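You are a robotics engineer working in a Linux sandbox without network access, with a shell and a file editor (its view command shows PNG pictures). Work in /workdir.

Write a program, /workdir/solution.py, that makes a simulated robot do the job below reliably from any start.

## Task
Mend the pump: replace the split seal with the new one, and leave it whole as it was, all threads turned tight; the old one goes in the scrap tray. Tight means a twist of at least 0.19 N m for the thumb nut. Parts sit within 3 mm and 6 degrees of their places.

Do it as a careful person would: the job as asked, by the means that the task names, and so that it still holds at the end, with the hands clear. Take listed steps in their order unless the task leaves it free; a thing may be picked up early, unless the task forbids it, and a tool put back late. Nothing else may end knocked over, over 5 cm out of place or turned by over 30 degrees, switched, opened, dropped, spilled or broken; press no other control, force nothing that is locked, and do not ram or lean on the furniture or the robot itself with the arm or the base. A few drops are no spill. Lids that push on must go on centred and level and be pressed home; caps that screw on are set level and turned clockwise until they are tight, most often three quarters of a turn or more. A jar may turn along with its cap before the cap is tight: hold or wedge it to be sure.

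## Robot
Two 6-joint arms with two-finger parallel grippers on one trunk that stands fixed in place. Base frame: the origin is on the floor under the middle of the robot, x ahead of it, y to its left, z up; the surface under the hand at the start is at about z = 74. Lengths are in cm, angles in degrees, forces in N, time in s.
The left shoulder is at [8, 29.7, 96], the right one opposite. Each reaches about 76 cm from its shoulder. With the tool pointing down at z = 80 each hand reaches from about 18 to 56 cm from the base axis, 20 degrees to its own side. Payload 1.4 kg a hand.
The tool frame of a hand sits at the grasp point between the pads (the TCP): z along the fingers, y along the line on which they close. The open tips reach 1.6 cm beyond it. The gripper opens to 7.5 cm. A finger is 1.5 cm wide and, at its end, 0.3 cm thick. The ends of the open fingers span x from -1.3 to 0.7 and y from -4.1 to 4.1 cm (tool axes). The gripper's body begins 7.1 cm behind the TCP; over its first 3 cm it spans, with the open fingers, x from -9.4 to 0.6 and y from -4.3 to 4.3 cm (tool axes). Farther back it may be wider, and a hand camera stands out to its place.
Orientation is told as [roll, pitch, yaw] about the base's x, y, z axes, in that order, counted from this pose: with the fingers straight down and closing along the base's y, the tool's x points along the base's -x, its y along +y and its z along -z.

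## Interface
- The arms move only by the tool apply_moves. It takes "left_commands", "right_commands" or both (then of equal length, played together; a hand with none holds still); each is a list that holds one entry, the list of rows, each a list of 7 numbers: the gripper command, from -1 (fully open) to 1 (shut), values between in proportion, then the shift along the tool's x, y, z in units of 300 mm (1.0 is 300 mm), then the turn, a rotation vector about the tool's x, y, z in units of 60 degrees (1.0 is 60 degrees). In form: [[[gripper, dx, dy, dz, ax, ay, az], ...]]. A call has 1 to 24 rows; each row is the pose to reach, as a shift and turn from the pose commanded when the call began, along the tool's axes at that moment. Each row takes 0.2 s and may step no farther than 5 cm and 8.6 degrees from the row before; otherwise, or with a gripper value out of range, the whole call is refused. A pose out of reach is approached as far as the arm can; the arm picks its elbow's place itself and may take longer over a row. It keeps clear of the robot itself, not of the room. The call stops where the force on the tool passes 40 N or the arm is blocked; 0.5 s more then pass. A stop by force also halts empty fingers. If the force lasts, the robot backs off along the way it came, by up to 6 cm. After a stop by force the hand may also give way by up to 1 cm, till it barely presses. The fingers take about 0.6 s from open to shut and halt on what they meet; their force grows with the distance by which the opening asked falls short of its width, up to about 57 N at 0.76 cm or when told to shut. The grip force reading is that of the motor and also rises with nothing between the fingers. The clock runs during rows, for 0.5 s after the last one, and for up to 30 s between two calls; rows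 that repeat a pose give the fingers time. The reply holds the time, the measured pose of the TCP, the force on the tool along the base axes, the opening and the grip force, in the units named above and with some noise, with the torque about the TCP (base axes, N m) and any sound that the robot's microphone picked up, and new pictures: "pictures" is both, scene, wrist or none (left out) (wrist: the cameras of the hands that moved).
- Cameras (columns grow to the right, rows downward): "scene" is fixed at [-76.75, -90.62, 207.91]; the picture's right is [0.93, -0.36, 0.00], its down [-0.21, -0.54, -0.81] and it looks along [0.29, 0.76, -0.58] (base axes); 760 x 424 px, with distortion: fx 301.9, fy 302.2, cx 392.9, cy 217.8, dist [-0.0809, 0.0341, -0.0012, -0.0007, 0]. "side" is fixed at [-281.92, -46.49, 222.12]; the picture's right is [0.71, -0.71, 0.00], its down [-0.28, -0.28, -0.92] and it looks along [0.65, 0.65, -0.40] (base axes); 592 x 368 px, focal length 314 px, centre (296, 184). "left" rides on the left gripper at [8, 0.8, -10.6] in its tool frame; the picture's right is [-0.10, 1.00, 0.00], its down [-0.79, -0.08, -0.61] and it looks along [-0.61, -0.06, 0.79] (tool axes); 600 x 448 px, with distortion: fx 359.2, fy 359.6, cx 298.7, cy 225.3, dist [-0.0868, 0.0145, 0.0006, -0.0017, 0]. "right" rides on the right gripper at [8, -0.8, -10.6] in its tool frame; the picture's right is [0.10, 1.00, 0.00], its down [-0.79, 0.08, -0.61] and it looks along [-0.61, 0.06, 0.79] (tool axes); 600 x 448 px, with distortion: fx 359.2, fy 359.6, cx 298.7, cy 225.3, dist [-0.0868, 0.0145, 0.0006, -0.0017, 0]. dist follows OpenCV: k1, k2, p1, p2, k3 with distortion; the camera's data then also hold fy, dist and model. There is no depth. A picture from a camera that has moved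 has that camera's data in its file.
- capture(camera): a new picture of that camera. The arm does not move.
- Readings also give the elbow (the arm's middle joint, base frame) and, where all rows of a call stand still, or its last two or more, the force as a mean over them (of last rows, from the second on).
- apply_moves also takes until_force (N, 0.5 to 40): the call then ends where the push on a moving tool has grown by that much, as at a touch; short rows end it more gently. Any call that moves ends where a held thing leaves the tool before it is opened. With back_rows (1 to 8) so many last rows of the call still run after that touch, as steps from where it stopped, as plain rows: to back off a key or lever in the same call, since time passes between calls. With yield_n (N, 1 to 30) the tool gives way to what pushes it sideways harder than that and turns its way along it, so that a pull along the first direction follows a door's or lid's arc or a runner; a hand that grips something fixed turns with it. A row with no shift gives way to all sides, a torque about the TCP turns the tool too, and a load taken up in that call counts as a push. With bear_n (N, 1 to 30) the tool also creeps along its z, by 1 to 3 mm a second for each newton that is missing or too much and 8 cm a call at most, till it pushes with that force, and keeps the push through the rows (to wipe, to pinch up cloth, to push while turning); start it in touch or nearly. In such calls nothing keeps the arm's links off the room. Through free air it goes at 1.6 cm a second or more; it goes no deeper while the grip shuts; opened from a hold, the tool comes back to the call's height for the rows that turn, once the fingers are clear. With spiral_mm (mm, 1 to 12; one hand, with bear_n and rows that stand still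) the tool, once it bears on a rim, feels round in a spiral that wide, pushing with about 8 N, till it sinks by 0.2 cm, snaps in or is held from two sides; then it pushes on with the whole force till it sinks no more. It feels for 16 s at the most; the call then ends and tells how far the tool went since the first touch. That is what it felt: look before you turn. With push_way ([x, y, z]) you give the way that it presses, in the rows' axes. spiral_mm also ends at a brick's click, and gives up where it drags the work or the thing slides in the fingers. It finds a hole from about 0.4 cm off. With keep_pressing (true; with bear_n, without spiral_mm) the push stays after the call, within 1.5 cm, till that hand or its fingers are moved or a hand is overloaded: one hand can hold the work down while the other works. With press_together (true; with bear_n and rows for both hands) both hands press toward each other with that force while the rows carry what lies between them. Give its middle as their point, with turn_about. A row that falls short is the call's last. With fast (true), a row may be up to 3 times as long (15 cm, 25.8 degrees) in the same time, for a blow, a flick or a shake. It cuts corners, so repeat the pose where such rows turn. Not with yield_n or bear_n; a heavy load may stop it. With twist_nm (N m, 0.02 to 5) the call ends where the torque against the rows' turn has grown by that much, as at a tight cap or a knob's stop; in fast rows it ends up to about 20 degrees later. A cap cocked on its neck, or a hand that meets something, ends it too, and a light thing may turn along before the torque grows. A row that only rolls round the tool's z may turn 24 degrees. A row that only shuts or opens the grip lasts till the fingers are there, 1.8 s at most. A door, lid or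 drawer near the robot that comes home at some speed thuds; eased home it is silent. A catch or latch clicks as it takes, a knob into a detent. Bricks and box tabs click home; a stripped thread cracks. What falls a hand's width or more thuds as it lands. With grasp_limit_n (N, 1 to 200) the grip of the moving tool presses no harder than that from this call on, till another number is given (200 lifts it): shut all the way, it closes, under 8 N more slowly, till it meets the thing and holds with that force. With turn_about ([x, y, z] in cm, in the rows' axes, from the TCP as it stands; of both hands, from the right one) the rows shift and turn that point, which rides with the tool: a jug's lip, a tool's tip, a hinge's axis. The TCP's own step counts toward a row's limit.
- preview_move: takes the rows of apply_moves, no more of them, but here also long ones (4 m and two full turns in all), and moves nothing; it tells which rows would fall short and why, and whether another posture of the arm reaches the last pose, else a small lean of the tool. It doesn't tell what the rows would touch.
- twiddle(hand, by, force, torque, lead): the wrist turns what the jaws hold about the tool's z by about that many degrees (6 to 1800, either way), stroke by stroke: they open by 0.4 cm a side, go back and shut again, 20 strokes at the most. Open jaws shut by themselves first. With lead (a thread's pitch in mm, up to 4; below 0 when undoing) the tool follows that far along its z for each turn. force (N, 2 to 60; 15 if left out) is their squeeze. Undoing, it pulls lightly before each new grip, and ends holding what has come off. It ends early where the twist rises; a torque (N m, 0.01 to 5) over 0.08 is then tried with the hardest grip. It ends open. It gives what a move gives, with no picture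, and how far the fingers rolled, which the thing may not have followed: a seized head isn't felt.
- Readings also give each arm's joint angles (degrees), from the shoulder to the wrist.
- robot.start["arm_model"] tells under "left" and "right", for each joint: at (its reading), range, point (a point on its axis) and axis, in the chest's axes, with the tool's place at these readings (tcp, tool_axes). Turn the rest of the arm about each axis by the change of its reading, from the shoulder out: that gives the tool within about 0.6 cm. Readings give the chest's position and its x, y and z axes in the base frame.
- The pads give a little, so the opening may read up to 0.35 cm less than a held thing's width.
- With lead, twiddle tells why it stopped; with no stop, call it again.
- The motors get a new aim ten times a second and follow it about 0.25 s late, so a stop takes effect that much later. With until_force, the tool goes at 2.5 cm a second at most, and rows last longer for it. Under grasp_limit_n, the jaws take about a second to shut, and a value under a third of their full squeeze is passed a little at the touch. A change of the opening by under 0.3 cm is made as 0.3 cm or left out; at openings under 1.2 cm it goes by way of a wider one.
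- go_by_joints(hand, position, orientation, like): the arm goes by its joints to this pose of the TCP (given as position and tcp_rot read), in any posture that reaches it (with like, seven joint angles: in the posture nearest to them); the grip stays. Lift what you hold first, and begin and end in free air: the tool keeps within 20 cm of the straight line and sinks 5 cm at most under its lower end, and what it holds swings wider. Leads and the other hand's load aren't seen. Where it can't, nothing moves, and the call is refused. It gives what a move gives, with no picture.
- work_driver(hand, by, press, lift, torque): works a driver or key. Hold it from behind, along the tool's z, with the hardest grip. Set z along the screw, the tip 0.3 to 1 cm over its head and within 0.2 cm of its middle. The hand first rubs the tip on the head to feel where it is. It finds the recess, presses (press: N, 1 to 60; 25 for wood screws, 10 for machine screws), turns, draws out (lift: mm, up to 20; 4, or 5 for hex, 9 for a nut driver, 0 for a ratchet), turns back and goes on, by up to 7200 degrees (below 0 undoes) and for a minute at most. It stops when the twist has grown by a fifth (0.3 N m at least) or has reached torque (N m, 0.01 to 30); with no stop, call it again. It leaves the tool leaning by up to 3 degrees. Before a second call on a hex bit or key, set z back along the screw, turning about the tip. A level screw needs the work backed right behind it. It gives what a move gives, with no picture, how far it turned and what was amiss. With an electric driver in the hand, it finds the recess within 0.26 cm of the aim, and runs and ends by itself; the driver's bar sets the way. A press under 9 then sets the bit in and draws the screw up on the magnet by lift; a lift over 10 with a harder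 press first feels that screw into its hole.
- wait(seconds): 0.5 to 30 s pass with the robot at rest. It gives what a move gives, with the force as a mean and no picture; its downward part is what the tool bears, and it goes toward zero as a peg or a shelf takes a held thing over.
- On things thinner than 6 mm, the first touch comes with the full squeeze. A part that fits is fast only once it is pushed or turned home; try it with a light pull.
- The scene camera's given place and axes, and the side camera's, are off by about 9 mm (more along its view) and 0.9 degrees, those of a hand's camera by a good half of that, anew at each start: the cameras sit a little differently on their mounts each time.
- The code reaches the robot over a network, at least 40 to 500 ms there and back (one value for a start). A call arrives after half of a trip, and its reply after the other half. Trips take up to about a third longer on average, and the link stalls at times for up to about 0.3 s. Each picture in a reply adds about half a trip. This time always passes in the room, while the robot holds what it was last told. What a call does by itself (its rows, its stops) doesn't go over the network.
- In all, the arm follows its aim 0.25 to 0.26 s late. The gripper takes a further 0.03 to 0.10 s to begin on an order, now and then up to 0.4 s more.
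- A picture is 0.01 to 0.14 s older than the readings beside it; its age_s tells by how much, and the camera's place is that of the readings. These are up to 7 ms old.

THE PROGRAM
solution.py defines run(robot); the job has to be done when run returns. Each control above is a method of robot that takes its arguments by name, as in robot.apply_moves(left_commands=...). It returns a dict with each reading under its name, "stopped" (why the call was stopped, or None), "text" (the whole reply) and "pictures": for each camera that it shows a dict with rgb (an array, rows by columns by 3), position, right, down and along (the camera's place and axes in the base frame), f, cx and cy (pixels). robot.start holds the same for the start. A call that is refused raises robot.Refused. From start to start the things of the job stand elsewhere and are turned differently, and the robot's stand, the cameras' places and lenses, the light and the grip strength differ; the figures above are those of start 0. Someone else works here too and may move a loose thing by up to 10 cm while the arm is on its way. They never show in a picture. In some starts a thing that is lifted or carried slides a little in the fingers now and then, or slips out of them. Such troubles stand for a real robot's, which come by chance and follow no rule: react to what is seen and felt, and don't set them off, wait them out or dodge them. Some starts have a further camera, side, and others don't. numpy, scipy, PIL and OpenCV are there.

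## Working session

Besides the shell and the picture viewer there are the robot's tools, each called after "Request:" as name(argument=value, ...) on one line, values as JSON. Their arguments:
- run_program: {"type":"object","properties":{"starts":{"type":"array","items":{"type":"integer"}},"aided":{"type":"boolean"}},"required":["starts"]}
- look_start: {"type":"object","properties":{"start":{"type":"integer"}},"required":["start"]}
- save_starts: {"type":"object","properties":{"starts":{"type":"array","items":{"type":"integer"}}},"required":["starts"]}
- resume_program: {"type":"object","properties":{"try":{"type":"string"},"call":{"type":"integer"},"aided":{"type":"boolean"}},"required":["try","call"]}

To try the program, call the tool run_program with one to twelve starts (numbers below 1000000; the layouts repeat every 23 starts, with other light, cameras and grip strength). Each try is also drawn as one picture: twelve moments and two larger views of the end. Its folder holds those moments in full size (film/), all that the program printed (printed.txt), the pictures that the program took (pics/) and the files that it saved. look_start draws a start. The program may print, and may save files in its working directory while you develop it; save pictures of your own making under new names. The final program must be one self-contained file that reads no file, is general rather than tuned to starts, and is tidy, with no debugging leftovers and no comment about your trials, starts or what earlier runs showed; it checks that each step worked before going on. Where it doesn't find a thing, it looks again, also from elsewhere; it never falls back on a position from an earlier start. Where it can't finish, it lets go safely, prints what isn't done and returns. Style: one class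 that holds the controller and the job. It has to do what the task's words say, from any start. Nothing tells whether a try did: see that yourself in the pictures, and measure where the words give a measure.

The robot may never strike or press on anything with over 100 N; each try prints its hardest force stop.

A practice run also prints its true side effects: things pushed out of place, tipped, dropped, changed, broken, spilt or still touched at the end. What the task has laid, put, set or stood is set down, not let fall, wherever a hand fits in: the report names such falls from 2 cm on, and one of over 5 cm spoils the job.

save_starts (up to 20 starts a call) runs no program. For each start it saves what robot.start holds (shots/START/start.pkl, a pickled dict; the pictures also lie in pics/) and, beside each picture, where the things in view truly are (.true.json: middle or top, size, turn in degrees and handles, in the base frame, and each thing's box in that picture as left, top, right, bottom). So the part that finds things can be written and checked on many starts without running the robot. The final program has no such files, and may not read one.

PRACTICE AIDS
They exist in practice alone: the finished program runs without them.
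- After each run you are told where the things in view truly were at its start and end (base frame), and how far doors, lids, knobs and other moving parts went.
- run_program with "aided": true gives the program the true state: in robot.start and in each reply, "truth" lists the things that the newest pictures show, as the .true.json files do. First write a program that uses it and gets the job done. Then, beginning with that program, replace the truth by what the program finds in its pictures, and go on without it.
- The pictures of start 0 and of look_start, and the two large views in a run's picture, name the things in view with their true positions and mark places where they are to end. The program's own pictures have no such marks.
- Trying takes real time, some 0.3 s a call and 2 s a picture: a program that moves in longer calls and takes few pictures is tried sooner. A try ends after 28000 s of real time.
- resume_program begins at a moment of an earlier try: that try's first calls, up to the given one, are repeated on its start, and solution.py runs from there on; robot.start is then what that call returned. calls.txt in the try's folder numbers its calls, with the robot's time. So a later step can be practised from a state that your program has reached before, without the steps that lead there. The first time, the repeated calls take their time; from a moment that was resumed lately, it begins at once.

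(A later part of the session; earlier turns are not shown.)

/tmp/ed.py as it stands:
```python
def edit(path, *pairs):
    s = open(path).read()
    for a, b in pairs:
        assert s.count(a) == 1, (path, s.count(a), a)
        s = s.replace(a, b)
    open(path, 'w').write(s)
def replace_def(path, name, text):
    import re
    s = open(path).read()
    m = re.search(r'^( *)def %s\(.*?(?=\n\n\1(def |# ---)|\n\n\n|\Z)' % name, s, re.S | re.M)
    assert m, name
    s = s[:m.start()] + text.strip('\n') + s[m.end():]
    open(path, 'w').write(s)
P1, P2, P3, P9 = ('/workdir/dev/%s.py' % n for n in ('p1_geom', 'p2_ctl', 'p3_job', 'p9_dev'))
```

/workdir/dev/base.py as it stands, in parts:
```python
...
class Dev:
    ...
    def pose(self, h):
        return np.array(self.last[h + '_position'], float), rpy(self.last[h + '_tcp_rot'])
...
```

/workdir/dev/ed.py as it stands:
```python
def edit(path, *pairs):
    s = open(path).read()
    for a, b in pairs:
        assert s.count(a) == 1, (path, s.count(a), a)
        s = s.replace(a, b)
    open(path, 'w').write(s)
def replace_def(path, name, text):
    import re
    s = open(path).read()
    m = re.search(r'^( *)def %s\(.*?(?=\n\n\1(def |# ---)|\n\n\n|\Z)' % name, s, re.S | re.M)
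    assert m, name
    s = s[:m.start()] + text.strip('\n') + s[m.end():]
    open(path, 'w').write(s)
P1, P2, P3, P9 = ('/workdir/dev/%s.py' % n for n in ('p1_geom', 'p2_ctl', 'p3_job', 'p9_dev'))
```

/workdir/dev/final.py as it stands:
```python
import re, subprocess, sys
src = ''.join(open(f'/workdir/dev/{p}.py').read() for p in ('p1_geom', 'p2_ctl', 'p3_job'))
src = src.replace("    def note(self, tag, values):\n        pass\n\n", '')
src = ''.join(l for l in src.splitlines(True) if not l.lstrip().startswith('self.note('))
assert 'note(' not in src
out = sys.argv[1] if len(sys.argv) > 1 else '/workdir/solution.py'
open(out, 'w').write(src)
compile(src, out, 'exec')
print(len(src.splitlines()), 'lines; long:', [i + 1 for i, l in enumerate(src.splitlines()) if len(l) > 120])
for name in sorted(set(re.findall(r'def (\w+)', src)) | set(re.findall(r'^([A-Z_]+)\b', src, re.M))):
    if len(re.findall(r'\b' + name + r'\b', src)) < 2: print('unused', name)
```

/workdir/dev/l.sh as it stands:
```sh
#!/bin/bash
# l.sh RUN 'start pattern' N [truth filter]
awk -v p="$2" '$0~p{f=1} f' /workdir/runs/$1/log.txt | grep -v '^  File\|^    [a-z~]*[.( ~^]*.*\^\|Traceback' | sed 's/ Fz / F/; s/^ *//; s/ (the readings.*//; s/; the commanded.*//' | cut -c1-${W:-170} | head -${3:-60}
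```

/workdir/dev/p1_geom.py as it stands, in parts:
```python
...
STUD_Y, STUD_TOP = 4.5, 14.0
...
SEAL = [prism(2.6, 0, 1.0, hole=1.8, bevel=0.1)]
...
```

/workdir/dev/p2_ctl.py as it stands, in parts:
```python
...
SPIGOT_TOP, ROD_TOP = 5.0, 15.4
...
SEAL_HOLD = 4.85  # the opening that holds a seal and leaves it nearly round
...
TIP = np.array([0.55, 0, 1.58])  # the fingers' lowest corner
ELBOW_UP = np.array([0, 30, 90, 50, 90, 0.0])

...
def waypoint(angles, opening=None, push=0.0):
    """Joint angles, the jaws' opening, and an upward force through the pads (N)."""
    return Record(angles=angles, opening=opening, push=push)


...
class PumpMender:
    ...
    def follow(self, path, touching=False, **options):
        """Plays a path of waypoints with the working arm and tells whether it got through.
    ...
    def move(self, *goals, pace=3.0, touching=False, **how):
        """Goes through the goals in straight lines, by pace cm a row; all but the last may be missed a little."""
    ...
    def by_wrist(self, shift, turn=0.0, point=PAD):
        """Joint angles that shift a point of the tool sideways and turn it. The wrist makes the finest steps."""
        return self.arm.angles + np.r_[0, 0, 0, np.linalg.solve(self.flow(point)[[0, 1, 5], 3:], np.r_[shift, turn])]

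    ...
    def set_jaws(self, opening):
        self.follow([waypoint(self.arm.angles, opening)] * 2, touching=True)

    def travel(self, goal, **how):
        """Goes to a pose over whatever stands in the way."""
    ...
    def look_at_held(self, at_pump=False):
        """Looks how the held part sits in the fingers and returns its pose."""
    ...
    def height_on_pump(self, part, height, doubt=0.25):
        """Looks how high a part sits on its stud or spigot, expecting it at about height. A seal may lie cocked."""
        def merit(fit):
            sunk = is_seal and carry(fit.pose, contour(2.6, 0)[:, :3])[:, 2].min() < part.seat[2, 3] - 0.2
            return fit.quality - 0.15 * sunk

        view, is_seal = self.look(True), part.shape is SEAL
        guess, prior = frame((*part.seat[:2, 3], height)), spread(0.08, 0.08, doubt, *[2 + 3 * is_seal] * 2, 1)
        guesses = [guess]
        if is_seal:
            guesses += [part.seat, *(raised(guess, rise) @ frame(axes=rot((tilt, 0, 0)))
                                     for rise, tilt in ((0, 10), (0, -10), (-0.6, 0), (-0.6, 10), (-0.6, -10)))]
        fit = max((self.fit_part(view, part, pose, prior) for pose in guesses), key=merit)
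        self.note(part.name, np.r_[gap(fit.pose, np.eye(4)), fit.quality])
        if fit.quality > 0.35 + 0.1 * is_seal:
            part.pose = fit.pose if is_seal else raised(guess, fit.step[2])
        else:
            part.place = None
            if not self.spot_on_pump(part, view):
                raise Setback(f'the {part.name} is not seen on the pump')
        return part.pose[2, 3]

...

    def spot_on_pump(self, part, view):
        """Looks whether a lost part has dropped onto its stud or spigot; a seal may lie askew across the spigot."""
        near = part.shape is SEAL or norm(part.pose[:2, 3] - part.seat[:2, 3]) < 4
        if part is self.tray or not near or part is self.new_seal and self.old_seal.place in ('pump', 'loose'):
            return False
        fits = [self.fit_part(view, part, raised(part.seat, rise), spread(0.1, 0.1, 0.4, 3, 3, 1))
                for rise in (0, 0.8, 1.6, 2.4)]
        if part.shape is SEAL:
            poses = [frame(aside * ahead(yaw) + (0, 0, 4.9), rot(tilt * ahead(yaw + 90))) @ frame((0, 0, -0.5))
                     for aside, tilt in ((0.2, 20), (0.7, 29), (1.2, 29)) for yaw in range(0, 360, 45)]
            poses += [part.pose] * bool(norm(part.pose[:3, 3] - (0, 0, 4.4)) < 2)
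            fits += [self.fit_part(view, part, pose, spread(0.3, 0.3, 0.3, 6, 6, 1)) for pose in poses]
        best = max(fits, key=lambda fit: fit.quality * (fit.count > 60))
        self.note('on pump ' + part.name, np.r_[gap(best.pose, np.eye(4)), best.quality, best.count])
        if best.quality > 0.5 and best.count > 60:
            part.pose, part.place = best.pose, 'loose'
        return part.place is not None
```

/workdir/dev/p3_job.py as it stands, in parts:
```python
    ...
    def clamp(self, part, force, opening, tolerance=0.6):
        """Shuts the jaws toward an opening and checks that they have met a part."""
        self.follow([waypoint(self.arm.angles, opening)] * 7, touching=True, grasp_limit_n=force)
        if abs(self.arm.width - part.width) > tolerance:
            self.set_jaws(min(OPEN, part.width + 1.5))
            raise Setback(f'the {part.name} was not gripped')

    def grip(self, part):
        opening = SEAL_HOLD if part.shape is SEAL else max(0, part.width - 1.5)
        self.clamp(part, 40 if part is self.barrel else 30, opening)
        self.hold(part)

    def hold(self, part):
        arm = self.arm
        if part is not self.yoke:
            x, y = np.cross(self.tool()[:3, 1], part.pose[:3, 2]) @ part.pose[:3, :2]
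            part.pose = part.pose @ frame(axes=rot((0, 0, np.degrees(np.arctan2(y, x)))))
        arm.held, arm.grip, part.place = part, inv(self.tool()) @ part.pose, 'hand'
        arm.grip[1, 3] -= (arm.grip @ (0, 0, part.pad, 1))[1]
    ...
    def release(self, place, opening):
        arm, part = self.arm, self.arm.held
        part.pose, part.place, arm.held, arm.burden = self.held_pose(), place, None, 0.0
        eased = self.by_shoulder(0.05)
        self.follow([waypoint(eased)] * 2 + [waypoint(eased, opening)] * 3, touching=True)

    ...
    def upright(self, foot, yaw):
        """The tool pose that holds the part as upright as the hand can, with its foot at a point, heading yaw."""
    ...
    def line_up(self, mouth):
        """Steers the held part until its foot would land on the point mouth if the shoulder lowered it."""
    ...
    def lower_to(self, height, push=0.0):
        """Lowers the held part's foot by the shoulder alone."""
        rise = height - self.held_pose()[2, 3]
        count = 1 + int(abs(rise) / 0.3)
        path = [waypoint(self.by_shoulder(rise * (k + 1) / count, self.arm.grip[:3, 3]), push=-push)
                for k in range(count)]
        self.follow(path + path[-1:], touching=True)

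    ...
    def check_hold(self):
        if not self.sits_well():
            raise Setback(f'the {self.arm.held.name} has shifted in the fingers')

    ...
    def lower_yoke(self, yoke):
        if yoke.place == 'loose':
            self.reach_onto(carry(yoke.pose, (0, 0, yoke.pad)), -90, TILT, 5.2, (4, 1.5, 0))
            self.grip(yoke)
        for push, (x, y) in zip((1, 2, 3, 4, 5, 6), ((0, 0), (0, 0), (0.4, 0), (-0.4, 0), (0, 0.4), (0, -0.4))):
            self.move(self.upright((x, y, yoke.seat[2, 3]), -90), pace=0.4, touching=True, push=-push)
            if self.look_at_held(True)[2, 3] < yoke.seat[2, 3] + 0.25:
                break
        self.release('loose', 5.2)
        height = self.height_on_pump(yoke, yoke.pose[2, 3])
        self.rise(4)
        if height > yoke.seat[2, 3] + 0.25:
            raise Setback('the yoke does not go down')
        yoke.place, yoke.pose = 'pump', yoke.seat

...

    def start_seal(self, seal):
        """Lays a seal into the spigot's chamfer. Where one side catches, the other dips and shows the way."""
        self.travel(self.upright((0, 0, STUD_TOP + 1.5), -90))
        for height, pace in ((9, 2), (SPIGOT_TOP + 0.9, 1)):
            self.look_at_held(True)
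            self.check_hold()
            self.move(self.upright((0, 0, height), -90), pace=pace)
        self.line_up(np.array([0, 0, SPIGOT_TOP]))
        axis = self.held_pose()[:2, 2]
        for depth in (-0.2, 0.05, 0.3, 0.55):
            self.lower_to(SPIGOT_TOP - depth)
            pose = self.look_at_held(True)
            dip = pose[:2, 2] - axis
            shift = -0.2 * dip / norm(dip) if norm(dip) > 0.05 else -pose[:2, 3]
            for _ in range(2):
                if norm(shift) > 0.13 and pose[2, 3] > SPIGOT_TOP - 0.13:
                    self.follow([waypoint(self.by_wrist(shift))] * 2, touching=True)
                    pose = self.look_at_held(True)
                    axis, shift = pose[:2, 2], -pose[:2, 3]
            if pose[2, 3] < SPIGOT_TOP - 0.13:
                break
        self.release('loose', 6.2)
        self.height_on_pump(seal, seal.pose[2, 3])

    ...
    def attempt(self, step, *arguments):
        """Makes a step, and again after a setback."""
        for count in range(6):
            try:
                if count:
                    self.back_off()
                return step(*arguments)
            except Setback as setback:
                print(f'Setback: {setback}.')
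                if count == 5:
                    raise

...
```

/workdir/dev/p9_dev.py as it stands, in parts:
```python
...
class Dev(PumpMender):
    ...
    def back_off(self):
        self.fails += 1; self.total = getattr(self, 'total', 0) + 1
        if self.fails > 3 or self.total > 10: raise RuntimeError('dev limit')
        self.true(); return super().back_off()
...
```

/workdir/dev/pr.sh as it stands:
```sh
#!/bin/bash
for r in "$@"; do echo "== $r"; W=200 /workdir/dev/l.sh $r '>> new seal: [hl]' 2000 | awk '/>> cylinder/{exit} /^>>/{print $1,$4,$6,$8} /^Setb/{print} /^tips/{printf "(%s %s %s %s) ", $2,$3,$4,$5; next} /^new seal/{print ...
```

```bash
cd /workdir && python3 - <<'E'
exec(open('/workdir/dev/ed.py').read())
replace_def(P3,'start_seal','''    def start_seal(self, seal):
        """Lays a seal into the spigot's chamfer; let go off the middle, it would tip across the spigot."""
        self.travel(self.upright((0, 0, STUD_TOP + 1.5), -90))
        for height, pace in ((9, 2), (SPIGOT_TOP + 0.9, 1)):
            self.look_at_held(True)
            self.check_hold()
            self.move(self.upright((0, 0, height), -90), pace=pace)
        self.line_up(np.array([0, 0, SPIGOT_TOP]))
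        caught = SPIGOT_TOP - 0.13
        for depth in (-0.2, 0.05, 0.3, 0.55):
            self.lower_to(SPIGOT_TOP - depth)
            foot = self.look_at_held(True)[:3, 3]
            for _ in range(3):
                if norm(foot[:2]) > 0.12 and foot[2] > caught:
                    self.follow([waypoint(self.by_wrist(-0.7 * foot[:2]))] * 2, touching=True)
                    foot = self.look_at_held(True)[:3, 3]
            if foot[2] < caught:
                break
        self.release('loose', 6.2)
        self.height_on_pump(seal, seal.pose[2, 3])
''')
replace_def(P3,'grip','''    def grip(self, part):
        """Grips a part. The jaws may overshoot and squash a seal oval; then they take it anew."""
        opening = SEAL_HOLD if part.shape is SEAL else max(0, part.width - 1.5)
        for count in range(4):
            if count:
                self.set_jaws(6.0)
            self.clamp(part, 40 if part is self.barrel else 30, opening)
            if self.arm.width > opening - 0.08:
                break
        self.hold(part)
''')
edit(P3,('if height > yoke.seat[2, 3] + 0.25:','if height > yoke.seat[2, 3] + 0.35:'),
('''        for count in range(6):
            try:''','''        for count in range(ATTEMPTS):
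            try:'''),('if count == 5:','if count == ATTEMPTS - 1:'))
edit(P2,('''ELBOW_UP = np.array''','''ATTEMPTS = 10  # at each step of the job
ELBOW_UP = np.array'''),
('def spot_on_pump(self, part, view):','def spot_on_pump(self, part, view, least=0.5):'),
('if best.quality > 0.5 and best.count > 60:','if best.quality > least and best.count > 60:'),
('''            if not self.spot_on_pump(part, view):
                raise''','''            if not self.spot_on_pump(part, view, 0.42):
                raise'''))
edit('/workdir/dev/p9_dev.py',('self.fails > 3 or self.total > 10','self.fails > 5 or self.total > 12'))
E
grep -h "^    rock\|^    left on\|stopped" runs/050_start{13,18,30,34}/log.txt | cut -c1-90 | grep -v "^    rock" ; for r in 050_start{13,18,19,23,25,30,31,34}; do echo -n "$r: "; grep -h "turned\|^    twist" runs/$r/log.txt | awk '/twist/{if($4>m)m=$4} /turned/{printf "%d/%.2f ", $2, m; m=0}'; echo; done; N=12 dev/pr.sh 050_start{13,18,30,31,34} | sed 's/([^)]*) (\([^)]*\))/\1/' | cut -c1-110 | grep -v '^>>'
```

```text
   [call 153 stopped: stopped in row 3 (left hand): the held thing left the tool; the comm
    left on pump 0 Fz -1.4 w 4.55 v60 r0.55/299
   [call 87 stopped: stopped in row 24 (left hand): the held thing left the tool; the comm
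   [call 158 stopped: stopped in row 5 (left hand): the held thing left the tool; the comm
    left on pump 0 Fz -0.7 w 4.37 v64 r0.54/337
   [call 187 stopped: stopped in row 4 (left hand): the held thing left the tool; the comm
    left on pump 0.08 Fz 0.0 w 4.46 v77 r0.50/374
   [call 166 stopped: stopped in row 2 (left hand): the held thing left the tool; the comm
    left on pump 0.03 Fz -1.1 w 4.35 v67 r0.50/353
050_start13: 328/0.47 55/0.40 131/0.43 162/0.55 38/0.41 24/0.60 
050_start18: 133/0.38 82/0.40 14/0.67 14/0.40 
050_start19: 212/0.44 55/0.38 55/0.48 178/0.67 42/0.39 14/0.62 
050_start23: 354/0.39 107/0.40 34/0.48 22/0.44 
050_start25: 77/0.39 154/0.63 32/0.42 14/0.68 
050_start30: 217/0.40 118/0.59 38/0.60 51/0.54 34/0.42 14/0.54 
050_start31: 62/0.43 75/0.40 24/0.59 28/0.42 
050_start34: 154/0.45 154/0.40 14/0.45 18/0.41 
== 050_start13
 => xy -0.02 -0.04 z 4.8 rx 1.36 ry -0.08 q 0.78
-0.13 -0.1 5.77 F2.7  => xy -0.05 0.03 z 4.72 rx 1.87 ry 0.06 q 0.73
0.08 -0.04 5.49 F6.5  => xy -0.04 0.07 z 4.47 rx 1.78 ry 0.24 q 0.73
-0.1 0.08 5.41 F9.2  => xy -0.04 0.03 z 4.43 rx 1.64 ry 0.14 q 0.75
0.05 0.03 5.05 F9.1  => xy -0.04 0.02 z 4.01 rx 4.28 ry 0.02 q 0.77
0.03 0.28 4.6 F11.8  => xy -0.03 -0.07 z 3.63 rx -8.64 ry -0.15 q 0.71
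-0.22 -0.63 4.15 F15.5  => xy -0.03 0.01 z 3.17 rx -0.1 ry -0.16 q 0.77
-0.24 0.25 4.14 F24.9  => xy -0.04 -0.05 z 3.2 rx -1.38 ry -0.45 q 0.74
== 050_start18
 => xy 0.02 -0.05 z 4.87 rx 0.93 ry 0.32 q 0.82
-0.08 -0.13 5.81 F3.3  => xy -0.02 -0.01 z 4.81 rx 1.33 ry 0.06 q 0.78
-0.01 0.1 5.63 F4.1  => xy -0.05 -0.08 z 4.65 rx -1.78 ry -0.14 q 0.76
-0.14 -0.29 5.46 F7.2  => xy -0.06 0.04 z 4.51 rx 0.33 ry -0.29 q 0.75
-0.15 0.03 5.19 F10.5  => xy -0.07 0 z 4.28 rx -4.7 ry 0.07 q 0.76
-0.06 -0.5 4.81 F11.4  => xy -0.05 0.08 z 4 rx 3.46 ry -0.64 q 0.77
-0.19 0.34 4.33 F15.1  => xy -0.05 -0.12 z 3.64 rx -8.18 ry -0.52 q 0.68
-0.57 -0.64 3.87 F19.5  => xy -0.07 0.05 z 3.2 rx 0.02 ry -0.43 q 0.75
== 050_start30
 => xy 0.05 -0.16 z 4.83 rx 0.49 ry 0.28 q 0.79
-0.31 -0.15 5.7 F3.4  => xy 0.04 -0.03 z 4.71 rx -0.37 ry 0.12 q 0.75
0.08 -0.05 5.45 F6.6  => xy 0.02 -0.13 z 4.5 rx -4.44 ry 0.78 q 0.75
0.02 -0.63 5.27 F7.5  => xy 0.02 -0.01 z 4.34 rx -0.19 ry 0.33 q 0.75
0.08 0.13 4.96 F11.2  => xy 0.01 -0.14 z 4.09 rx -7.81 ry 0.11 q 0.78
-0.21 -0.85 4.37 F11.1  => xy -0.01 0.07 z 3.7 rx 4.38 ry 0.17 q 0.77
-0.11 0.56 4.03 F17.1  => xy -0.01 -0.05 z 3.35 rx -4.17 ry 0.15 q 0.72
-0.59 -0.26 3.64 F22.5  => xy -0.05 0.02 z 3.14 rx -0.52 ry -0.4 q 0.79
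== 050_start31
 => xy -0.02 -0.06 z 4.93 rx 1.2 ry 0.04 q 0.79
-0.15 -0.16 5.8 F2.7  => xy -0.04 0.11 z 4.81 rx 1.61 ry -0.18 q 0.71
-0.13 0.13 5.66 F6.4  => xy -0.05 0.06 z 4.66 rx -2.61 ry 0.02 q 0.72
-0.19 -0.33 5.47 F6.7  => xy -0.05 0.08 z 4.54 rx 0.39 ry -0.35 q 0.72
-0.21 0.16 5.07 F9.9  => xy -0.05 -0.01 z 4.24 rx -8.45 ry -0.17 q 0.72
-0.31 -0.8 4.49 F9.0  => xy -0.03 0.14 z 3.81 rx 5.74 ry -0.71 q 0.71
-0.19 0.64 3.98 F14.2  => xy -0.06 0.03 z 3.29 rx 0.01 ry -0.13 q 0.69
-0.5 -0.01 3.78 F21.2  => xy -0.08 0 z 3.27 rx 0.17 ry -0.07 q 0.69
== 050_start34
 => xy -0.01 -0.03 z 4.98 rx 1.25 ry 0.26 q 0.81
0 -0.17 5.96 F3.6  => xy 0.01 0.09 z 4.97 rx 0.67 ry -0.04 q 0.7
-0.1 0.03 5.7 F4.9  => xy -0.06 0.1 z 4.77 rx -1.15 ry 0.05 q 0.71
-0.15 -0.2 5.57 F8.5  => xy -0.05 0.16 z 4.65 rx 1.67 ry -0.31 q 0.65
-0.06 0.37 5.41 F10.6  => xy -0.05 0.08 z 4.53 rx -1.63 ry -0.64 q 0.69
-0.06 -0.16 5.34 F12.2  => xy -0.04 0.15 z 4.56 rx -1.17 ry -0.4 q 0.7
-0.44 0.15 4.85 F16.2  => xy -0.02 0.13 z 4.17 rx -8.68 ry -0.16 q 0.71
-0.45 -0.54 3.92 F17.8  => xy -0.03 0.21 z 3.43 rx -0.41 ry 0 q 0.55
-0.63 0.29 3.69 F25.6  => xy -0.04 0.11 z 3.3 rx -0.34 ry 0.27 q 0.68
```

```bash
cd /workdir && python3 dev/final.py /tmp/x.py && wc -l /tmp/x.py && cat dev/mk.sh && cat dev/full.py | head -50 && ls runs | tail -5
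```

```text
1675 lines; long: []
unused __init__
1675 /tmp/x.py
#!/bin/bash
# mk.sh experiment.py [state file]
cd /workdir
{ cat dev/p1_geom.py dev/p2_ctl.py; [ -f dev/p3_job.py ] && cat dev/p3_job.py; cat dev/p9_dev.py; [ -n "$2" ] && echo "STATE = '$(cat $2)'"; cat $1; } > solution.py
python3 -m py_compile solution.py
def run(robot):
    out = sys.stdout; sys.stdout = open('log.txt', 'w')
    d = Dev(robot)
    try:
        d.mend()
    except Exception:
        print(traceback.format_exc()); print(traceback.format_exc()[-600:], file=out)
    finally:
        d.true(); d.flush(True); sys.stdout.close(); sys.stdout = out
        print(' | '.join(l.strip()[:70] for l in open('log.txt') if l.startswith(('Setback', 'Not done', 'The pump')))[-500:])
050_start25
050_start30
050_start31
050_start34
051_start31
```

```bash
cd /workdir && cat dev/p1_geom.py
```

```text
"""Replaces the split seal of a dosing pump.

Lengths are in cm and angles in degrees. Poses are 4x4 matrices, and unless said otherwise they are
given in the bench frame: its origin lies on the service board under the pump's axis, z points up, y runs
along the yoke and x away from the robot.
"""
from contextlib import suppress
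from itertools import islice, product
from types import SimpleNamespace as Record

import cv2
import numpy as np
from numpy.linalg import inv, norm
from scipy.linalg import block_diag
from scipy.spatial.transform import Rotation


# ---------------------------------------------------------------- poses

def frame(position=(0, 0, 0), axes=None):
    pose = np.eye(4)
    pose[:3, 3] = position
    if axes is not None:
        pose[:3, :3] = axes
    return pose


def rot(vector):
    return Rotation.from_rotvec(vector, degrees=True).as_matrix()


def attitude(yaw, tilt, roll=0.0):
    """Tool axes with the fingers raised from straight down by tilt, toward the heading yaw."""
    return Rotation.from_euler('xyz', [roll, -tilt, yaw], degrees=True).as_matrix() @ np.diag([-1.0, 1.0, -1.0])


def carry(pose, points):
    return np.asarray(points) @ pose[:3, :3].T + pose[:3, 3]


def nudged(pose, step):
    """The pose shifted by step[:3] and turned about its own origin by step[3:]."""
    return frame(pose[:3, 3] + step[:3], rot(step[3:]) @ pose[:3, :3])


def gap(to, start):
    """The step that nudges start onto to."""
    turn = Rotation.from_matrix(to[:3, :3] @ start[:3, :3].T).as_rotvec(degrees=True)
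    return np.r_[to[:3, 3] - start[:3, 3], turn]


def heading(pose):
    return np.degrees(np.arctan2(-pose[1, 0], -pose[0, 0]))


def between(start, end, share):
    """A tool pose on the way from start to end; the hand turns by the front, as its wrist requires."""
    turn = np.r_[end[:3, 3] - start[:3, 3], 0, 0, heading(end) - heading(start)]
    rest = gap(nudged(end, -turn), start)
    return nudged(nudged(start, share * rest), share * turn)


def raised(pose, height):
    return frame((0, 0, height)) @ pose


def spread(*sigmas):
    return np.diag(np.square(sigmas).astype(float))


def lever(offset, axes=np.eye(3)):
    """The matrix that makes of a step in given axes about one point the step about a point offset from it."""
    matrix = np.eye(6)
    matrix[:3, 3:] = np.radians(np.cross(np.eye(3), offset)).T
    return matrix @ np.kron(np.eye(2), axes)


def lean(pose):
    return np.degrees(np.arccos(min(pose[2, 2], 1)))


def yaw_of(pose):
    """How far a part that looks the same from both ends is turned."""
    return (np.degrees(np.arctan2(pose[1, 0], pose[0, 0])) + 90) % 180 - 90


def ahead(yaw):
    return rot((0, 0, yaw))[:, 0]


# ---------------------------------------------------------------- arm kinematics

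JOINTS = [0, 1, 3, 4, 5, 6]
STIFFNESS = np.array([1.4, 1.4, 1.4, 0.175, 0.175, 0.175])  # N m a degree
# The usual errors of the joints' readings; the last column tilts the hand and leaves the fingertips in place.
JOINT_ERRORS = np.c_[np.diag([0.8, 0.5, 0.5, 1.2, 2, 2.5]), (0, 1.8, -2.2, 3, 0, 0)]


def forward(chain, angles):
    """The tool's pose and its Jacobian (cm and degrees a degree), in the base frame."""
    moved, axes, points = np.eye(4), [], []
    for axis, point, turn in zip(chain.axes, chain.points, Rotation.from_rotvec(
            chain.axes * (angles - chain.at)[:, None], degrees=True).as_matrix()):
        axes.append(moved[:3, :3] @ axis)
        points.append(carry(moved, point))
        moved = moved @ frame(point - turn @ point, turn)
    tool = moved @ chain.tool
    return tool, np.c_[np.radians(np.cross(axes, tool[:3, 3] - points)), axes].T


def dead_band(chain, angles):
    """How far each joint's command has to lead before it moves; the shoulder's grows with the arm's reach."""
    tool, _ = forward(chain, angles)
    reach = norm((carry(tool, (-4, 0, -14)) - chain.points[0])[:2])
    return np.array([0.22, max(0.35, 0.027 * reach - 0.25), 0.58, 0.6, 0.55, 0.4])


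def inverse(chain, pose, seed, margin=0.0):
    """The joint angles that come nearest to a pose in the base frame, and the step by which they miss it."""
    def assess(angles):
        tool, jacobian = forward(chain, angles)
        return angles, gap(pose, tool) * weight, jacobian * weight[:, None]

    low, high = chain.range[:, 0] + margin, chain.range[:, 1] - margin
    weight, damping = np.array([1, 1, 1, 0.1, 0.1, 0.1]), 1e-4
    angles, miss, jacobian = assess(np.clip(seed, low, high))
    for _ in range(40):
        if norm(miss) < 0.002 or damping > 1:
            break
        pull = jacobian.T @ miss
        usable = jacobian * np.where(pull < 0, angles > low, angles < high)
        step = np.linalg.solve(usable.T @ usable + damping * np.eye(6), usable.T @ miss)
        trial = assess(np.clip(angles + step * 20 / max(20, np.abs(step).max()), low, high))
        if norm(trial[1]) < norm(miss) - 1e-4:
            (angles, miss, jacobian), damping = trial, max(damping / 4, 1e-5)
        else:
            damping *= 10
    return angles, miss / weight


# ---------------------------------------------------------------- shapes

def prism(radius, low, high, half=(0, 0), hole=0.0, at=None, rims=(0, 1), bevel=0.0):
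    """An upright cylinder or, with half, a box whose corners are rounded; rims lists the ends that show."""
    return Record(radius=radius, ends=(low, high), half=np.array(half, float), hole=hole,
                  at=np.eye(4) if at is None else at, rims=rims, bevel=bevel)


def segment(start, end):
    """Edge samples along a line. A sample is a row of six: a point and the edge's direction there."""
    start, way = np.array(start, float), np.subtract(end, start)
    count = max(2, round(norm(way) / 0.25))
    return np.c_[start + (np.arange(count)[:, None] + 0.5) / count * way, np.tile(way / norm(way), (count, 1))]


def polyline(points):
    return np.vstack([segment(a, b) for a, b in zip(points, points[1:])])


def contour(radius, height, half=(0, 0)):
    """Edge samples anticlockwise round a circle or a rounded box."""
    count = 4 * max(2, round(radius * 8))
    angle = (np.arange(count) + 0.5) * 2 * np.pi / count
    (hx, hy), cos, sin = half, np.cos(angle), np.sin(angle)
    edges = [np.c_[radius * cos + np.sign(cos) * hx, radius * sin + np.sign(sin) * hy,
                   np.full(count, height), -sin, cos, np.zeros(count)][:count if radius > 0.3 else 0]]
    for side in (-1, 1) if hy else ():
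        x, y = side * (hx + radius), side * (hy + radius)
        edges += [segment((x, -side * hy, height), (x, side * hy, height)),
                  segment((side * hx, y, height), (-side * hx, y, height))]
    return np.vstack(edges)


def silhouette(edges, solid, eye, facing):
    """Moves the samples of a contour to where a bevelled wall stands out; it faces outward (1) or inward (-1)."""
    (low, high), bevel = solid.ends, solid.bevel
    normals, toward = facing * np.c_[edges[:, 4], -edges[:, 3]], eye - edges[:, :3]
    corner = np.digitize(np.degrees(np.arctan2(toward[:, 2], (toward[:, :2] * normals).sum(1))), (45, 90, 135))
    places = edges[:, :2] - normals * np.array([bevel, 0, 0, bevel])[corner, None]
    edges = np.c_[places, np.array([low, low + bevel, high - bevel, high])[corner], edges[:, 3:]]
    return edges[np.isin(corner // 2, solid.rims)]


def outline(solid, eye):
    """The edge samples of a prism seen from eye: its rims and the two sides of its silhouette."""
    eye, (hx, hy), radius, top = carry(inv(solid.at), eye), solid.half, solid.radius, solid.ends[1]
    if solid.bevel:
        edges = [silhouette(contour(radius, top, solid.half), solid, eye, 1),
                 silhouette(contour(solid.hole, top), solid, eye, -1)]
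    else:
        edges = [contour(radius, solid.ends[k], solid.half) for k in solid.rims] + [contour(solid.hole, top)]
    eye = eye[:2]
    corners = np.array([(hx, hy), (hx, -hy), (-hx, hy), (-hx, -hy)]) - eye
    distance = np.maximum(norm(corners, axis=1), radius + 0.01)
    for side in (-1, 1) if solid.ends[1] - solid.ends[0] > 0.2 else ():
        bearing = np.arctan2(corners[:, 1], corners[:, 0]) + side * np.arcsin(radius / distance)
        k = np.argmax(side * np.sin(bearing - np.arctan2(-eye[1], -eye[0])))
        x, y = eye + np.sqrt(distance[k] ** 2 - radius ** 2) * np.array([np.cos(bearing[k]), np.sin(bearing[k])])
        edges.append(segment((x, y, solid.ends[0] + solid.bevel), (x, y, top - solid.bevel)))
    return carry_edges(solid.at, np.vstack(edges))


def carry_edges(pose, edges):
    return np.c_[carry(pose, edges[:, :3]), edges[:, 3:] @ pose[:3, :3].T]


def placed(shape, pose):
    return [Record(**{**vars(solid), 'at': pose @ solid.at}) for solid in shape]


def hidden(points, eye, solid):
    """Which of the points the prism hides from eye."""
    into = inv(solid.at)
    start = carry(into, points)
    ray = carry(into, eye) - start + 1e-9
    half = solid.half + solid.radius * (0.7 if solid.half[1] else 1) - 0.02
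    a, b = (np.r_[-half, solid.ends[0] + 0.02] - start) / ray, (np.r_[half, solid.ends[1] - 0.02] - start) / ray
    enter, leave = np.maximum(np.minimum(a, b).max(1), 0), np.minimum(np.maximum(a, b).min(1), 1)

    def off_axis(share):
        return norm(start[:, :2] + share[:, None] * ray[:, :2], axis=1)

    blocked = (enter < leave) & (np.maximum(off_axis(enter), off_axis(leave)) > solid.hole + solid.bevel + 0.02)
    if solid.half[1]:
        return blocked
    nearest = -(start[:, :2] * ray[:, :2]).sum(1) / (ray[:, :2] ** 2).sum(1)
    return blocked & (off_axis(np.clip(nearest, enter, np.maximum(enter, leave))) < solid.radius - solid.bevel - 0.02)


def seen_edges(shape, eye, others=()):
    edges = np.vstack([outline(solid, eye) for solid in shape])
    for solid in [*shape, *others]:
        edges = edges[~hidden(edges[:, :3], eye, solid)]
    return edges


STUD_Y, STUD_TOP = 4.5, 14.0
BLOCK = [prism(0.1, 0.3, 3.18, (3.4, 5.5)), prism(1.75, 3.2, 5.0, rims=(1,), bevel=0.15),
         prism(0.01, -0.03, 0.0, (1.0, 3.0), at=frame((-3.61, 0, 1.7), rot((0, -90, 0))), rims=(1,))]
for _side in (-1, 1):
    _port = frame((0, 0, 1.75), rot((-90 * _side, 0, 0)))
    BLOCK += [prism(0.39, 3.2, STUD_TOP, at=frame((0, _side * STUD_Y, 0)), bevel=0.13),
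              prism(0.4, 4.99, 5.0, at=frame((0, _side * 0.75, 0)), rims=(1,)),
              prism(0.58, 5.7, 7.45, at=_port, rims=()), prism(1.22, 7.45, 7.78, at=_port)]
SEAL = [prism(2.6, 0, 1.0, hole=1.8, bevel=0.1)]
YOKE = [prism(0.8, 0, 1.0, (0.9, 5.1), bevel=0.08), prism(1.15, 0.99, 1.0, rims=(1,)),
        *(prism(0.43, 0.99, 1.0, at=frame((0, y, 0)), rims=(1,)) for y in (-STUD_Y, STUD_Y))]
NUT = [prism(0.9, 0, 0.5, rims=(0,)), prism(1.35, 0.5, 1.6, bevel=0.1), prism(0.41, 1.59, 1.6, rims=(1,))]
TRAY = [prism(0.8, 0, 2.8, (4.2, 4.7))]
BARREL = [prism(2.29, 0, 6.4), prism(2.28, 6.4, 7.4), prism(1.05, 7.4, 8.2, rims=()),  # cylinder, guide bush
          prism(0.6, 8.2, 11.2, rims=(1,), bevel=0.2)]  # the piston's rod


def footprint(shape):
    return np.vstack([carry(solid.at, contour(solid.radius, solid.ends[0], solid.half)[::3, :3]) for solid in shape])


def clearance(points, solid):
    """How near the points come to the prism when they are lowered straight from above."""
    reach = np.abs(solid.at[:3, :3]) @ np.r_[solid.half + solid.radius, np.ptp(solid.ends) / 2]
    middle = carry(solid.at, (0, 0, np.mean(solid.ends)))
    if solid.at[2, 2] > 0.9:
        aside = norm(np.maximum(np.abs(carry(inv(solid.at), points)[:, :2]) - solid.half, 0), axis=1) - solid.radius
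    else:
        aside = norm(np.maximum(np.abs(points - middle)[:, :2] - reach[:2], 0), axis=1)
    return np.maximum(aside, points[:, 2] - middle[2] - reach[2]).min()


# The two edges of a finger that show against the background, in the tool frame with the jaws shut.
FINGER_INNER = np.array([(0.55, 0.02, 1.58), (-0.35, 0.02, 1.58), (-0.95, 0.02, 1.12), (-1.49, 0.03, 0.57),
                         (-2.41, 0.06, -0.55), (-3.35, 0.115, -1.66), (-4.6, 0.2, -3.0)])
FINGER_OUTER = np.array([(0.62, 0.3, 1.42), (0.62, 0.54, 0.11), (0.62, 0.72, -0.92), (0.62, 0.9, -1.47),
                         (0.62, 1.28, -2.38), (0.62, 1.76, -3.53), (0.62, 2.18, -4.51), (0.55, 2.41, -5.04)])
FINGER_ROOT = np.array([(0.45, 2.55, -5.5), (0.5, 2.6, -7.5), (0.5, 0, -8), (-7, 0, -5.5)])


def fingers(points, width):
    return [(points + (0, width / 2, 0)) * (1, side, 1) for side in (-1, 1)]


def hand_points(width):
    """Points on the underside of the fingers, the gripper's body, the wrist and the camera."""
    rim = polyline(np.vstack([FINGER_OUTER[::-1], FINGER_INNER, [(-8.8, 0, -5.3)]]))[::2, :3] * (1, 0, 1)
    thickness = np.interp(rim[:, 2], (-5.3, -2, 0, 1.6), (2.5, 1.1, 0.55, 0.3))
    finger = np.vstack([rim + np.outer(thickness * share, (0, 1, 0)) for share in (0, 0.5, 1)])
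    body = [(x, y, -6.3) for x in np.linspace(-9.4, 0.6, 9) for y in np.linspace(-4.3, 4.3, 8)]
    camera = [(x, y, -10.6 + 0.77 * (x - 8)) for x in np.linspace(6, 10, 5) for y in np.linspace(-3, 3, 6)]
    strut = segment((0.6, 0, -10), (6, 0, -11))[::4, :3]
    return np.vstack([*fingers(finger, width), body, camera, strut, contour(5, -14)[::6, :3] - (4.4, 0, 0)])


# ---------------------------------------------------------------- pictures

# Hue, its tolerance and the least saturation, on OpenCV's scales.
COLOURS = {'orange': (15, 10, 85), 'blue': (109, 10, 160), 'red': (177, 8, 120)}


def picture_pose(picture):
    axes = Rotation.from_matrix(np.c_[picture['right'], picture['down'], picture['along']])
    return frame(picture['position'], axes.as_matrix())


def make_view(picture):
    """A picture with its lens and its colour gradients; free marks the pixels that may be used."""
    smooth = cv2.GaussianBlur(24 * np.sqrt(picture['rgb'].astype(np.float32) + 20), (0, 0), 0.9)
    free = np.zeros(smooth.shape[:2], np.float32)
    free[3:-3, 3:-3] = 1
    return Record(rgb=picture['rgb'], focal=np.array([picture['f'], picture.get('fy', picture['f'])]),
                  centre=np.array([picture['cx'], picture['cy']]), dist=picture.get('dist', np.zeros(5)), free=free,
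                  du=cv2.Sobel(smooth, -1, 1, 0) / 8, dv=cv2.Sobel(smooth, -1, 0, 1) / 8)


def project(view, points):
    """Pixels of points given in the camera's frame."""
    x, y = np.moveaxis(np.clip(points[..., :2] / np.maximum(points[..., 2:], 0.5), -1.4, 1.4), -1, 0)
    k1, k2, p1, p2, k3 = view.dist
    r = x * x + y * y
    gain = 1 + r * (k1 + r * (k2 + r * k3))
    bent = [x * gain + 2 * p1 * x * y + p2 * (r + 2 * x * x), y * gain + p1 * (r + 2 * y * y) + 2 * p2 * x * y]
    return np.stack(bent, -1) * view.focal + view.centre


def sample(image, pixels):
    pixels = pixels.astype(np.float32)
    return cv2.remap(image, pixels[..., 0], pixels[..., 1], cv2.INTER_LINEAR)


def project_edges(view, pose, edges):
    """The pixels of edge samples and the edges' normals there."""
    pixels = project(view, carry(pose, edges[:, :3]))
    along = project(view, carry(pose, edges[:, :3] + 0.01 * edges[:, 3:])) - pixels
    return pixels, along[:, ::-1] * (-1, 1) / (norm(along, axis=1)[:, None] + 1e-9)


def edge_strength(view, pixels, normals):
    """The contrast across each edge (rows) at each of the pixels tried for it (columns)."""
    du, dv = sample(view.du, pixels), sample(view.dv, pixels)
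    nu, nv = normals.astype(np.float32).T[:, :, None, None]
    return np.sqrt(np.maximum(((du * nu + dv * nv) ** 2 - 2 * (du * nv - dv * nu) ** 2).mean(-1), 0))


def match_edges(view, pixels, normals, blur):
    """For each sample the offset along its normal to the edges nearby, its weight, and how well it matches."""
    steps = np.arange(-3 * blur - 1, 3 * blur + 1.01, 0.5)
    strength = edge_strength(view, pixels[:, None] + steps[:, None] * normals[:, None], normals)
    before, here, after = strength[:, :-2], strength[:, 1:-1], strength[:, 2:]
    peak = (here > before) & (here >= after)
    offset = steps[1:-1] + peak * 0.25 * (before - after) / np.minimum(before - 2 * here + after, -1e-6)
    votes = peak * here ** 2 / (here ** 2 + 16) * np.exp(-0.5 * (offset / blur) ** 2)
    total = votes.sum(1)
    weight = np.minimum(total, 1) * total / (total + 0.15)
    return (votes * offset).sum(1) / (total + 1e-9), weight, votes.max(1)


def scan_edges(view, pose, edges, reach):
    """A square of shifts up to reach pixels, and for each how well the shifted edges match the picture."""
    steps = np.arange(-reach, reach + 1, 1.5)
    shifts = np.stack(np.meshgrid(steps, steps), -1).reshape(-1, 2)
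    pixels, normals = project_edges(view, pose, edges[::1 + len(edges) // 400])
    strength = edge_strength(view, pixels[:, None] + shifts, normals) ** 2
    return shifts, cv2.GaussianBlur((strength / (strength + 25)).mean(0).reshape(len(steps), -1), (0, 0), 0.8)


def unmasked(view, pose, edges):
    if not len(edges):
        return edges
    return edges[sample(view.free, project(view, carry(pose, edges[None, :, :3])))[0] > 0.99]


def on_one_line(edges):
    """Which pairs of samples lie on the same straight edge."""
    turns, jumps = np.diff(edges[:, 3:], axis=0), np.cross(np.diff(edges[:, :3], axis=0), edges[1:, 3:])
    line = np.r_[0, np.cumsum(norm(turns, axis=1) + norm(jumps, axis=1) > 1e-4)]
    return (line[:, None] == line).astype(float)


def fit_edges(view, edges_from, place, prior, trust=lambda step: 1.0):
    """Fits a model to a picture.

    place(step) is the model's pose in the camera's frame, for a step of six with the covariance prior, and
    edges_from(eye) gives its edge samples. Returns the step, its covariance and its quality: the share of
    edges found, times trust(step). Glints shift a straight edge as a whole, so its samples share an error.
    """
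    def linearise(step):
        pose = place(step)
        edges = unmasked(view, pose, edges_from(inv(pose)[:3, 3]))
        if len(edges) < 12:
            return edges, None
        pixels = project(view, carry(pose, edges[:, :3]))
        moved = [project(view, carry(place(step + 0.01 * unit), edges[:, :3])) for unit in np.eye(6)]
        return edges, 100 * (np.stack(moved, -1) - pixels[..., None])

    def refine(step):
        for blur in (3.0, 2.0, 1.4, 1.0):
            if blur > 1.2 * reach and blur > 1.5:
                continue
            edges, flow = linearise(step)
            if flow is None:
                return nothing
            together = on_one_line(edges)
            for _ in range(3):
                pixels, normals = project_edges(view, place(step), edges)
                offset, weight, quality = match_edges(view, pixels, normals, blur)
                slope = np.einsum('ij,ijk->ik', normals, flow)
                weight = weight / (blur ** 2 * (1 + len(edges) / 150))
                pull = slope.T * weight
                pull = pull - pull @ together * weight / (0.5 + together @ weight)
                cov = inv(pull @ slope + stiffness)
                step = step + cov @ (pull @ offset - stiffness @ step)
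        quality = quality.mean() * trust(step)
        merit = quality - 0.15 * (step @ stiffness @ step) / np.sqrt(len(edges))
        return Record(step=step, cov=cov, quality=quality, merit=merit, count=len(edges))

    stiffness, nothing = inv(prior), Record(step=np.zeros(6), cov=prior, quality=0.0, merit=-1.0, count=0)
    edges, flow = linearise(np.zeros(6))
    if flow is None:
        return nothing
    flow = flow.mean(0)
    scatter = flow @ prior @ flow.T + 0.5 * np.eye(2)
    reach = min(np.sqrt(scatter.diagonal().max()), 16)
    shifts, score = scan_edges(view, place(np.zeros(6)), edges, 3 * reach)
    score -= 0.003 * np.einsum('ij,jk,ik->i', shifts, inv(scatter), shifts).reshape(score.shape)
    peaks = np.flatnonzero(score >= cv2.dilate(score, np.ones((3, 3))))
    starts = shifts[peaks[np.argsort(-score.ravel()[peaks])[:3]]] @ (prior @ flow.T @ inv(scatter)).T
    return max(map(refine, [np.zeros(6), *starts]), key=lambda fit: fit.merit)


def fit_mount(view, mount, width):
    """The camera's true pose in the tool frame, from the fingers that it shows, and the share of edges found."""
    edges = np.vstack([polyline(line) for edge in (FINGER_INNER, FINGER_OUTER) for line in fingers(edge, width)])
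    fits = []
    for depth in (0, -0.6, 0.6, -1.2, 1.2):
        guess = mount @ frame((0, 0, depth))
        fit = fit_edges(view, lambda eye: edges, lambda step: inv(nudged(guess, step)), spread(*[0.45] * 6))
        fits.append((nudged(guess, fit.step), fit.quality))
    return max(fits, key=lambda fit: fit[1])


def mask_hand(view, mount, width):
    hand = np.zeros(view.free.shape, np.uint8)
    for finger in fingers(np.vstack([FINGER_INNER[::-1], FINGER_OUTER, FINGER_ROOT]), width):
        cv2.fillPoly(hand, [project(view, carry(inv(mount), finger)).round().astype(np.int32)], 1)
    body = project(view, carry(inv(mount), [(0.7, y, -6.2) for y in (-8, -4, 0, 4, 8)]))
    cv2.fillPoly(hand, [np.vstack([body, body[::-1] + (0, 999)]).round().astype(np.int32)], 1)
    view.free[cv2.dilate(hand, np.ones((9, 9), np.uint8)) > 0] = 0


def rays(view, pixels):
    """Directions in the camera's frame for pixels."""
    flat = cv2.undistortPoints(np.reshape((pixels - view.centre) / view.focal, (-1, 1, 2)), np.eye(3), view.dist)
    return np.c_[flat[:, 0], np.ones(len(flat))]


def on_level(view, pixels, height):
    """Where the rays through pixels meet a level plane."""
    ways = rays(view, pixels) @ view.pose[:3, :3].T
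    return view.pose[:3, 3] + ways * ((height - view.pose[2, 3]) / np.minimum(ways[:, 2:], -0.05))


def colour_mask(view, colour, strictness=1.0):
    hue, saturation, value = cv2.split(cv2.cvtColor(cv2.GaussianBlur(view.rgb, (0, 0), 1), cv2.COLOR_RGB2HSV))
    middle, width, least = COLOURS[colour]
    off = np.abs((hue.astype(int) - middle + 90) % 180 - 90)
    return (off <= width) & (saturation >= strictness * least) & (value > 35)


def blobs(view, colour, least=20):
    """The pixels of each patch of a colour."""
    count, labels = cv2.connectedComponents((colour_mask(view, colour) & (view.free > 0)).astype(np.uint8))
    sizes = np.bincount(labels.ravel(), minlength=count)
    return [np.argwhere(labels == k)[:, ::-1].astype(float) for k in range(1, count) if sizes[k] >= least]


def colour_share(view, colour, points):
    """The share of the points that show a colour, of those that the hand leaves free."""
    if not len(points):
        return 0.0
    pixels = project(view, carry(inv(view.pose), points))[None]
    free = sample(view.free, pixels) > 0.99
    return (sample(colour_mask(view, colour, 0.75).astype(np.float32), pixels) * free).sum() / max(free.sum(), 1)


def places_by_colour(view, colour, height, yaws):
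    """Poses on the board for a thing that has a colour at some height."""
    poses = []
    for patch in sorted(blobs(view, colour), key=len)[-4:]:
        points = on_level(view, patch, height)
        poses += [frame((points.min(0) + points.max(0)) / 2 * (1, 1, 0), rot((0, 0, yaw))) for yaw in yaws]
    return poses


def places_by_edges(view, shape, yaws, others):
    """The few poses on the board, near the camera, at which a shape's edges match best."""
    eye, scored = view.pose[:3, 3], []
    for x, y in np.mgrid[-18:19:3, -36:37:3].reshape(2, -1).T:
        foot = carry(inv(view.pose), (x, y, 0))
        if norm(eye[:2] - (x, y)) > 40 or norm(foot[:2]) > foot[2]:
            continue
        for yaw in yaws:
            pose = frame((x, y, 0), rot((0, 0, yaw)))
            seen = inv(view.pose) @ pose
            edges = seen_edges(shape, carry(inv(pose), eye), placed(others, inv(pose)))
            free = unmasked(view, seen, edges)
            if len(free) > max(25, 0.6 * len(edges)):
                shifts, score = scan_edges(view, seen, free, 1.6 * view.focal[0] / foot[2])
                pose[:3, 3] = on_level(view, project(view, foot) + shifts[score.argmax()], 0)[0]
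                scored.append((score.max(), pose))
    return [pose for _, pose in sorted(scored, key=lambda entry: -entry[0])[:8]]
```

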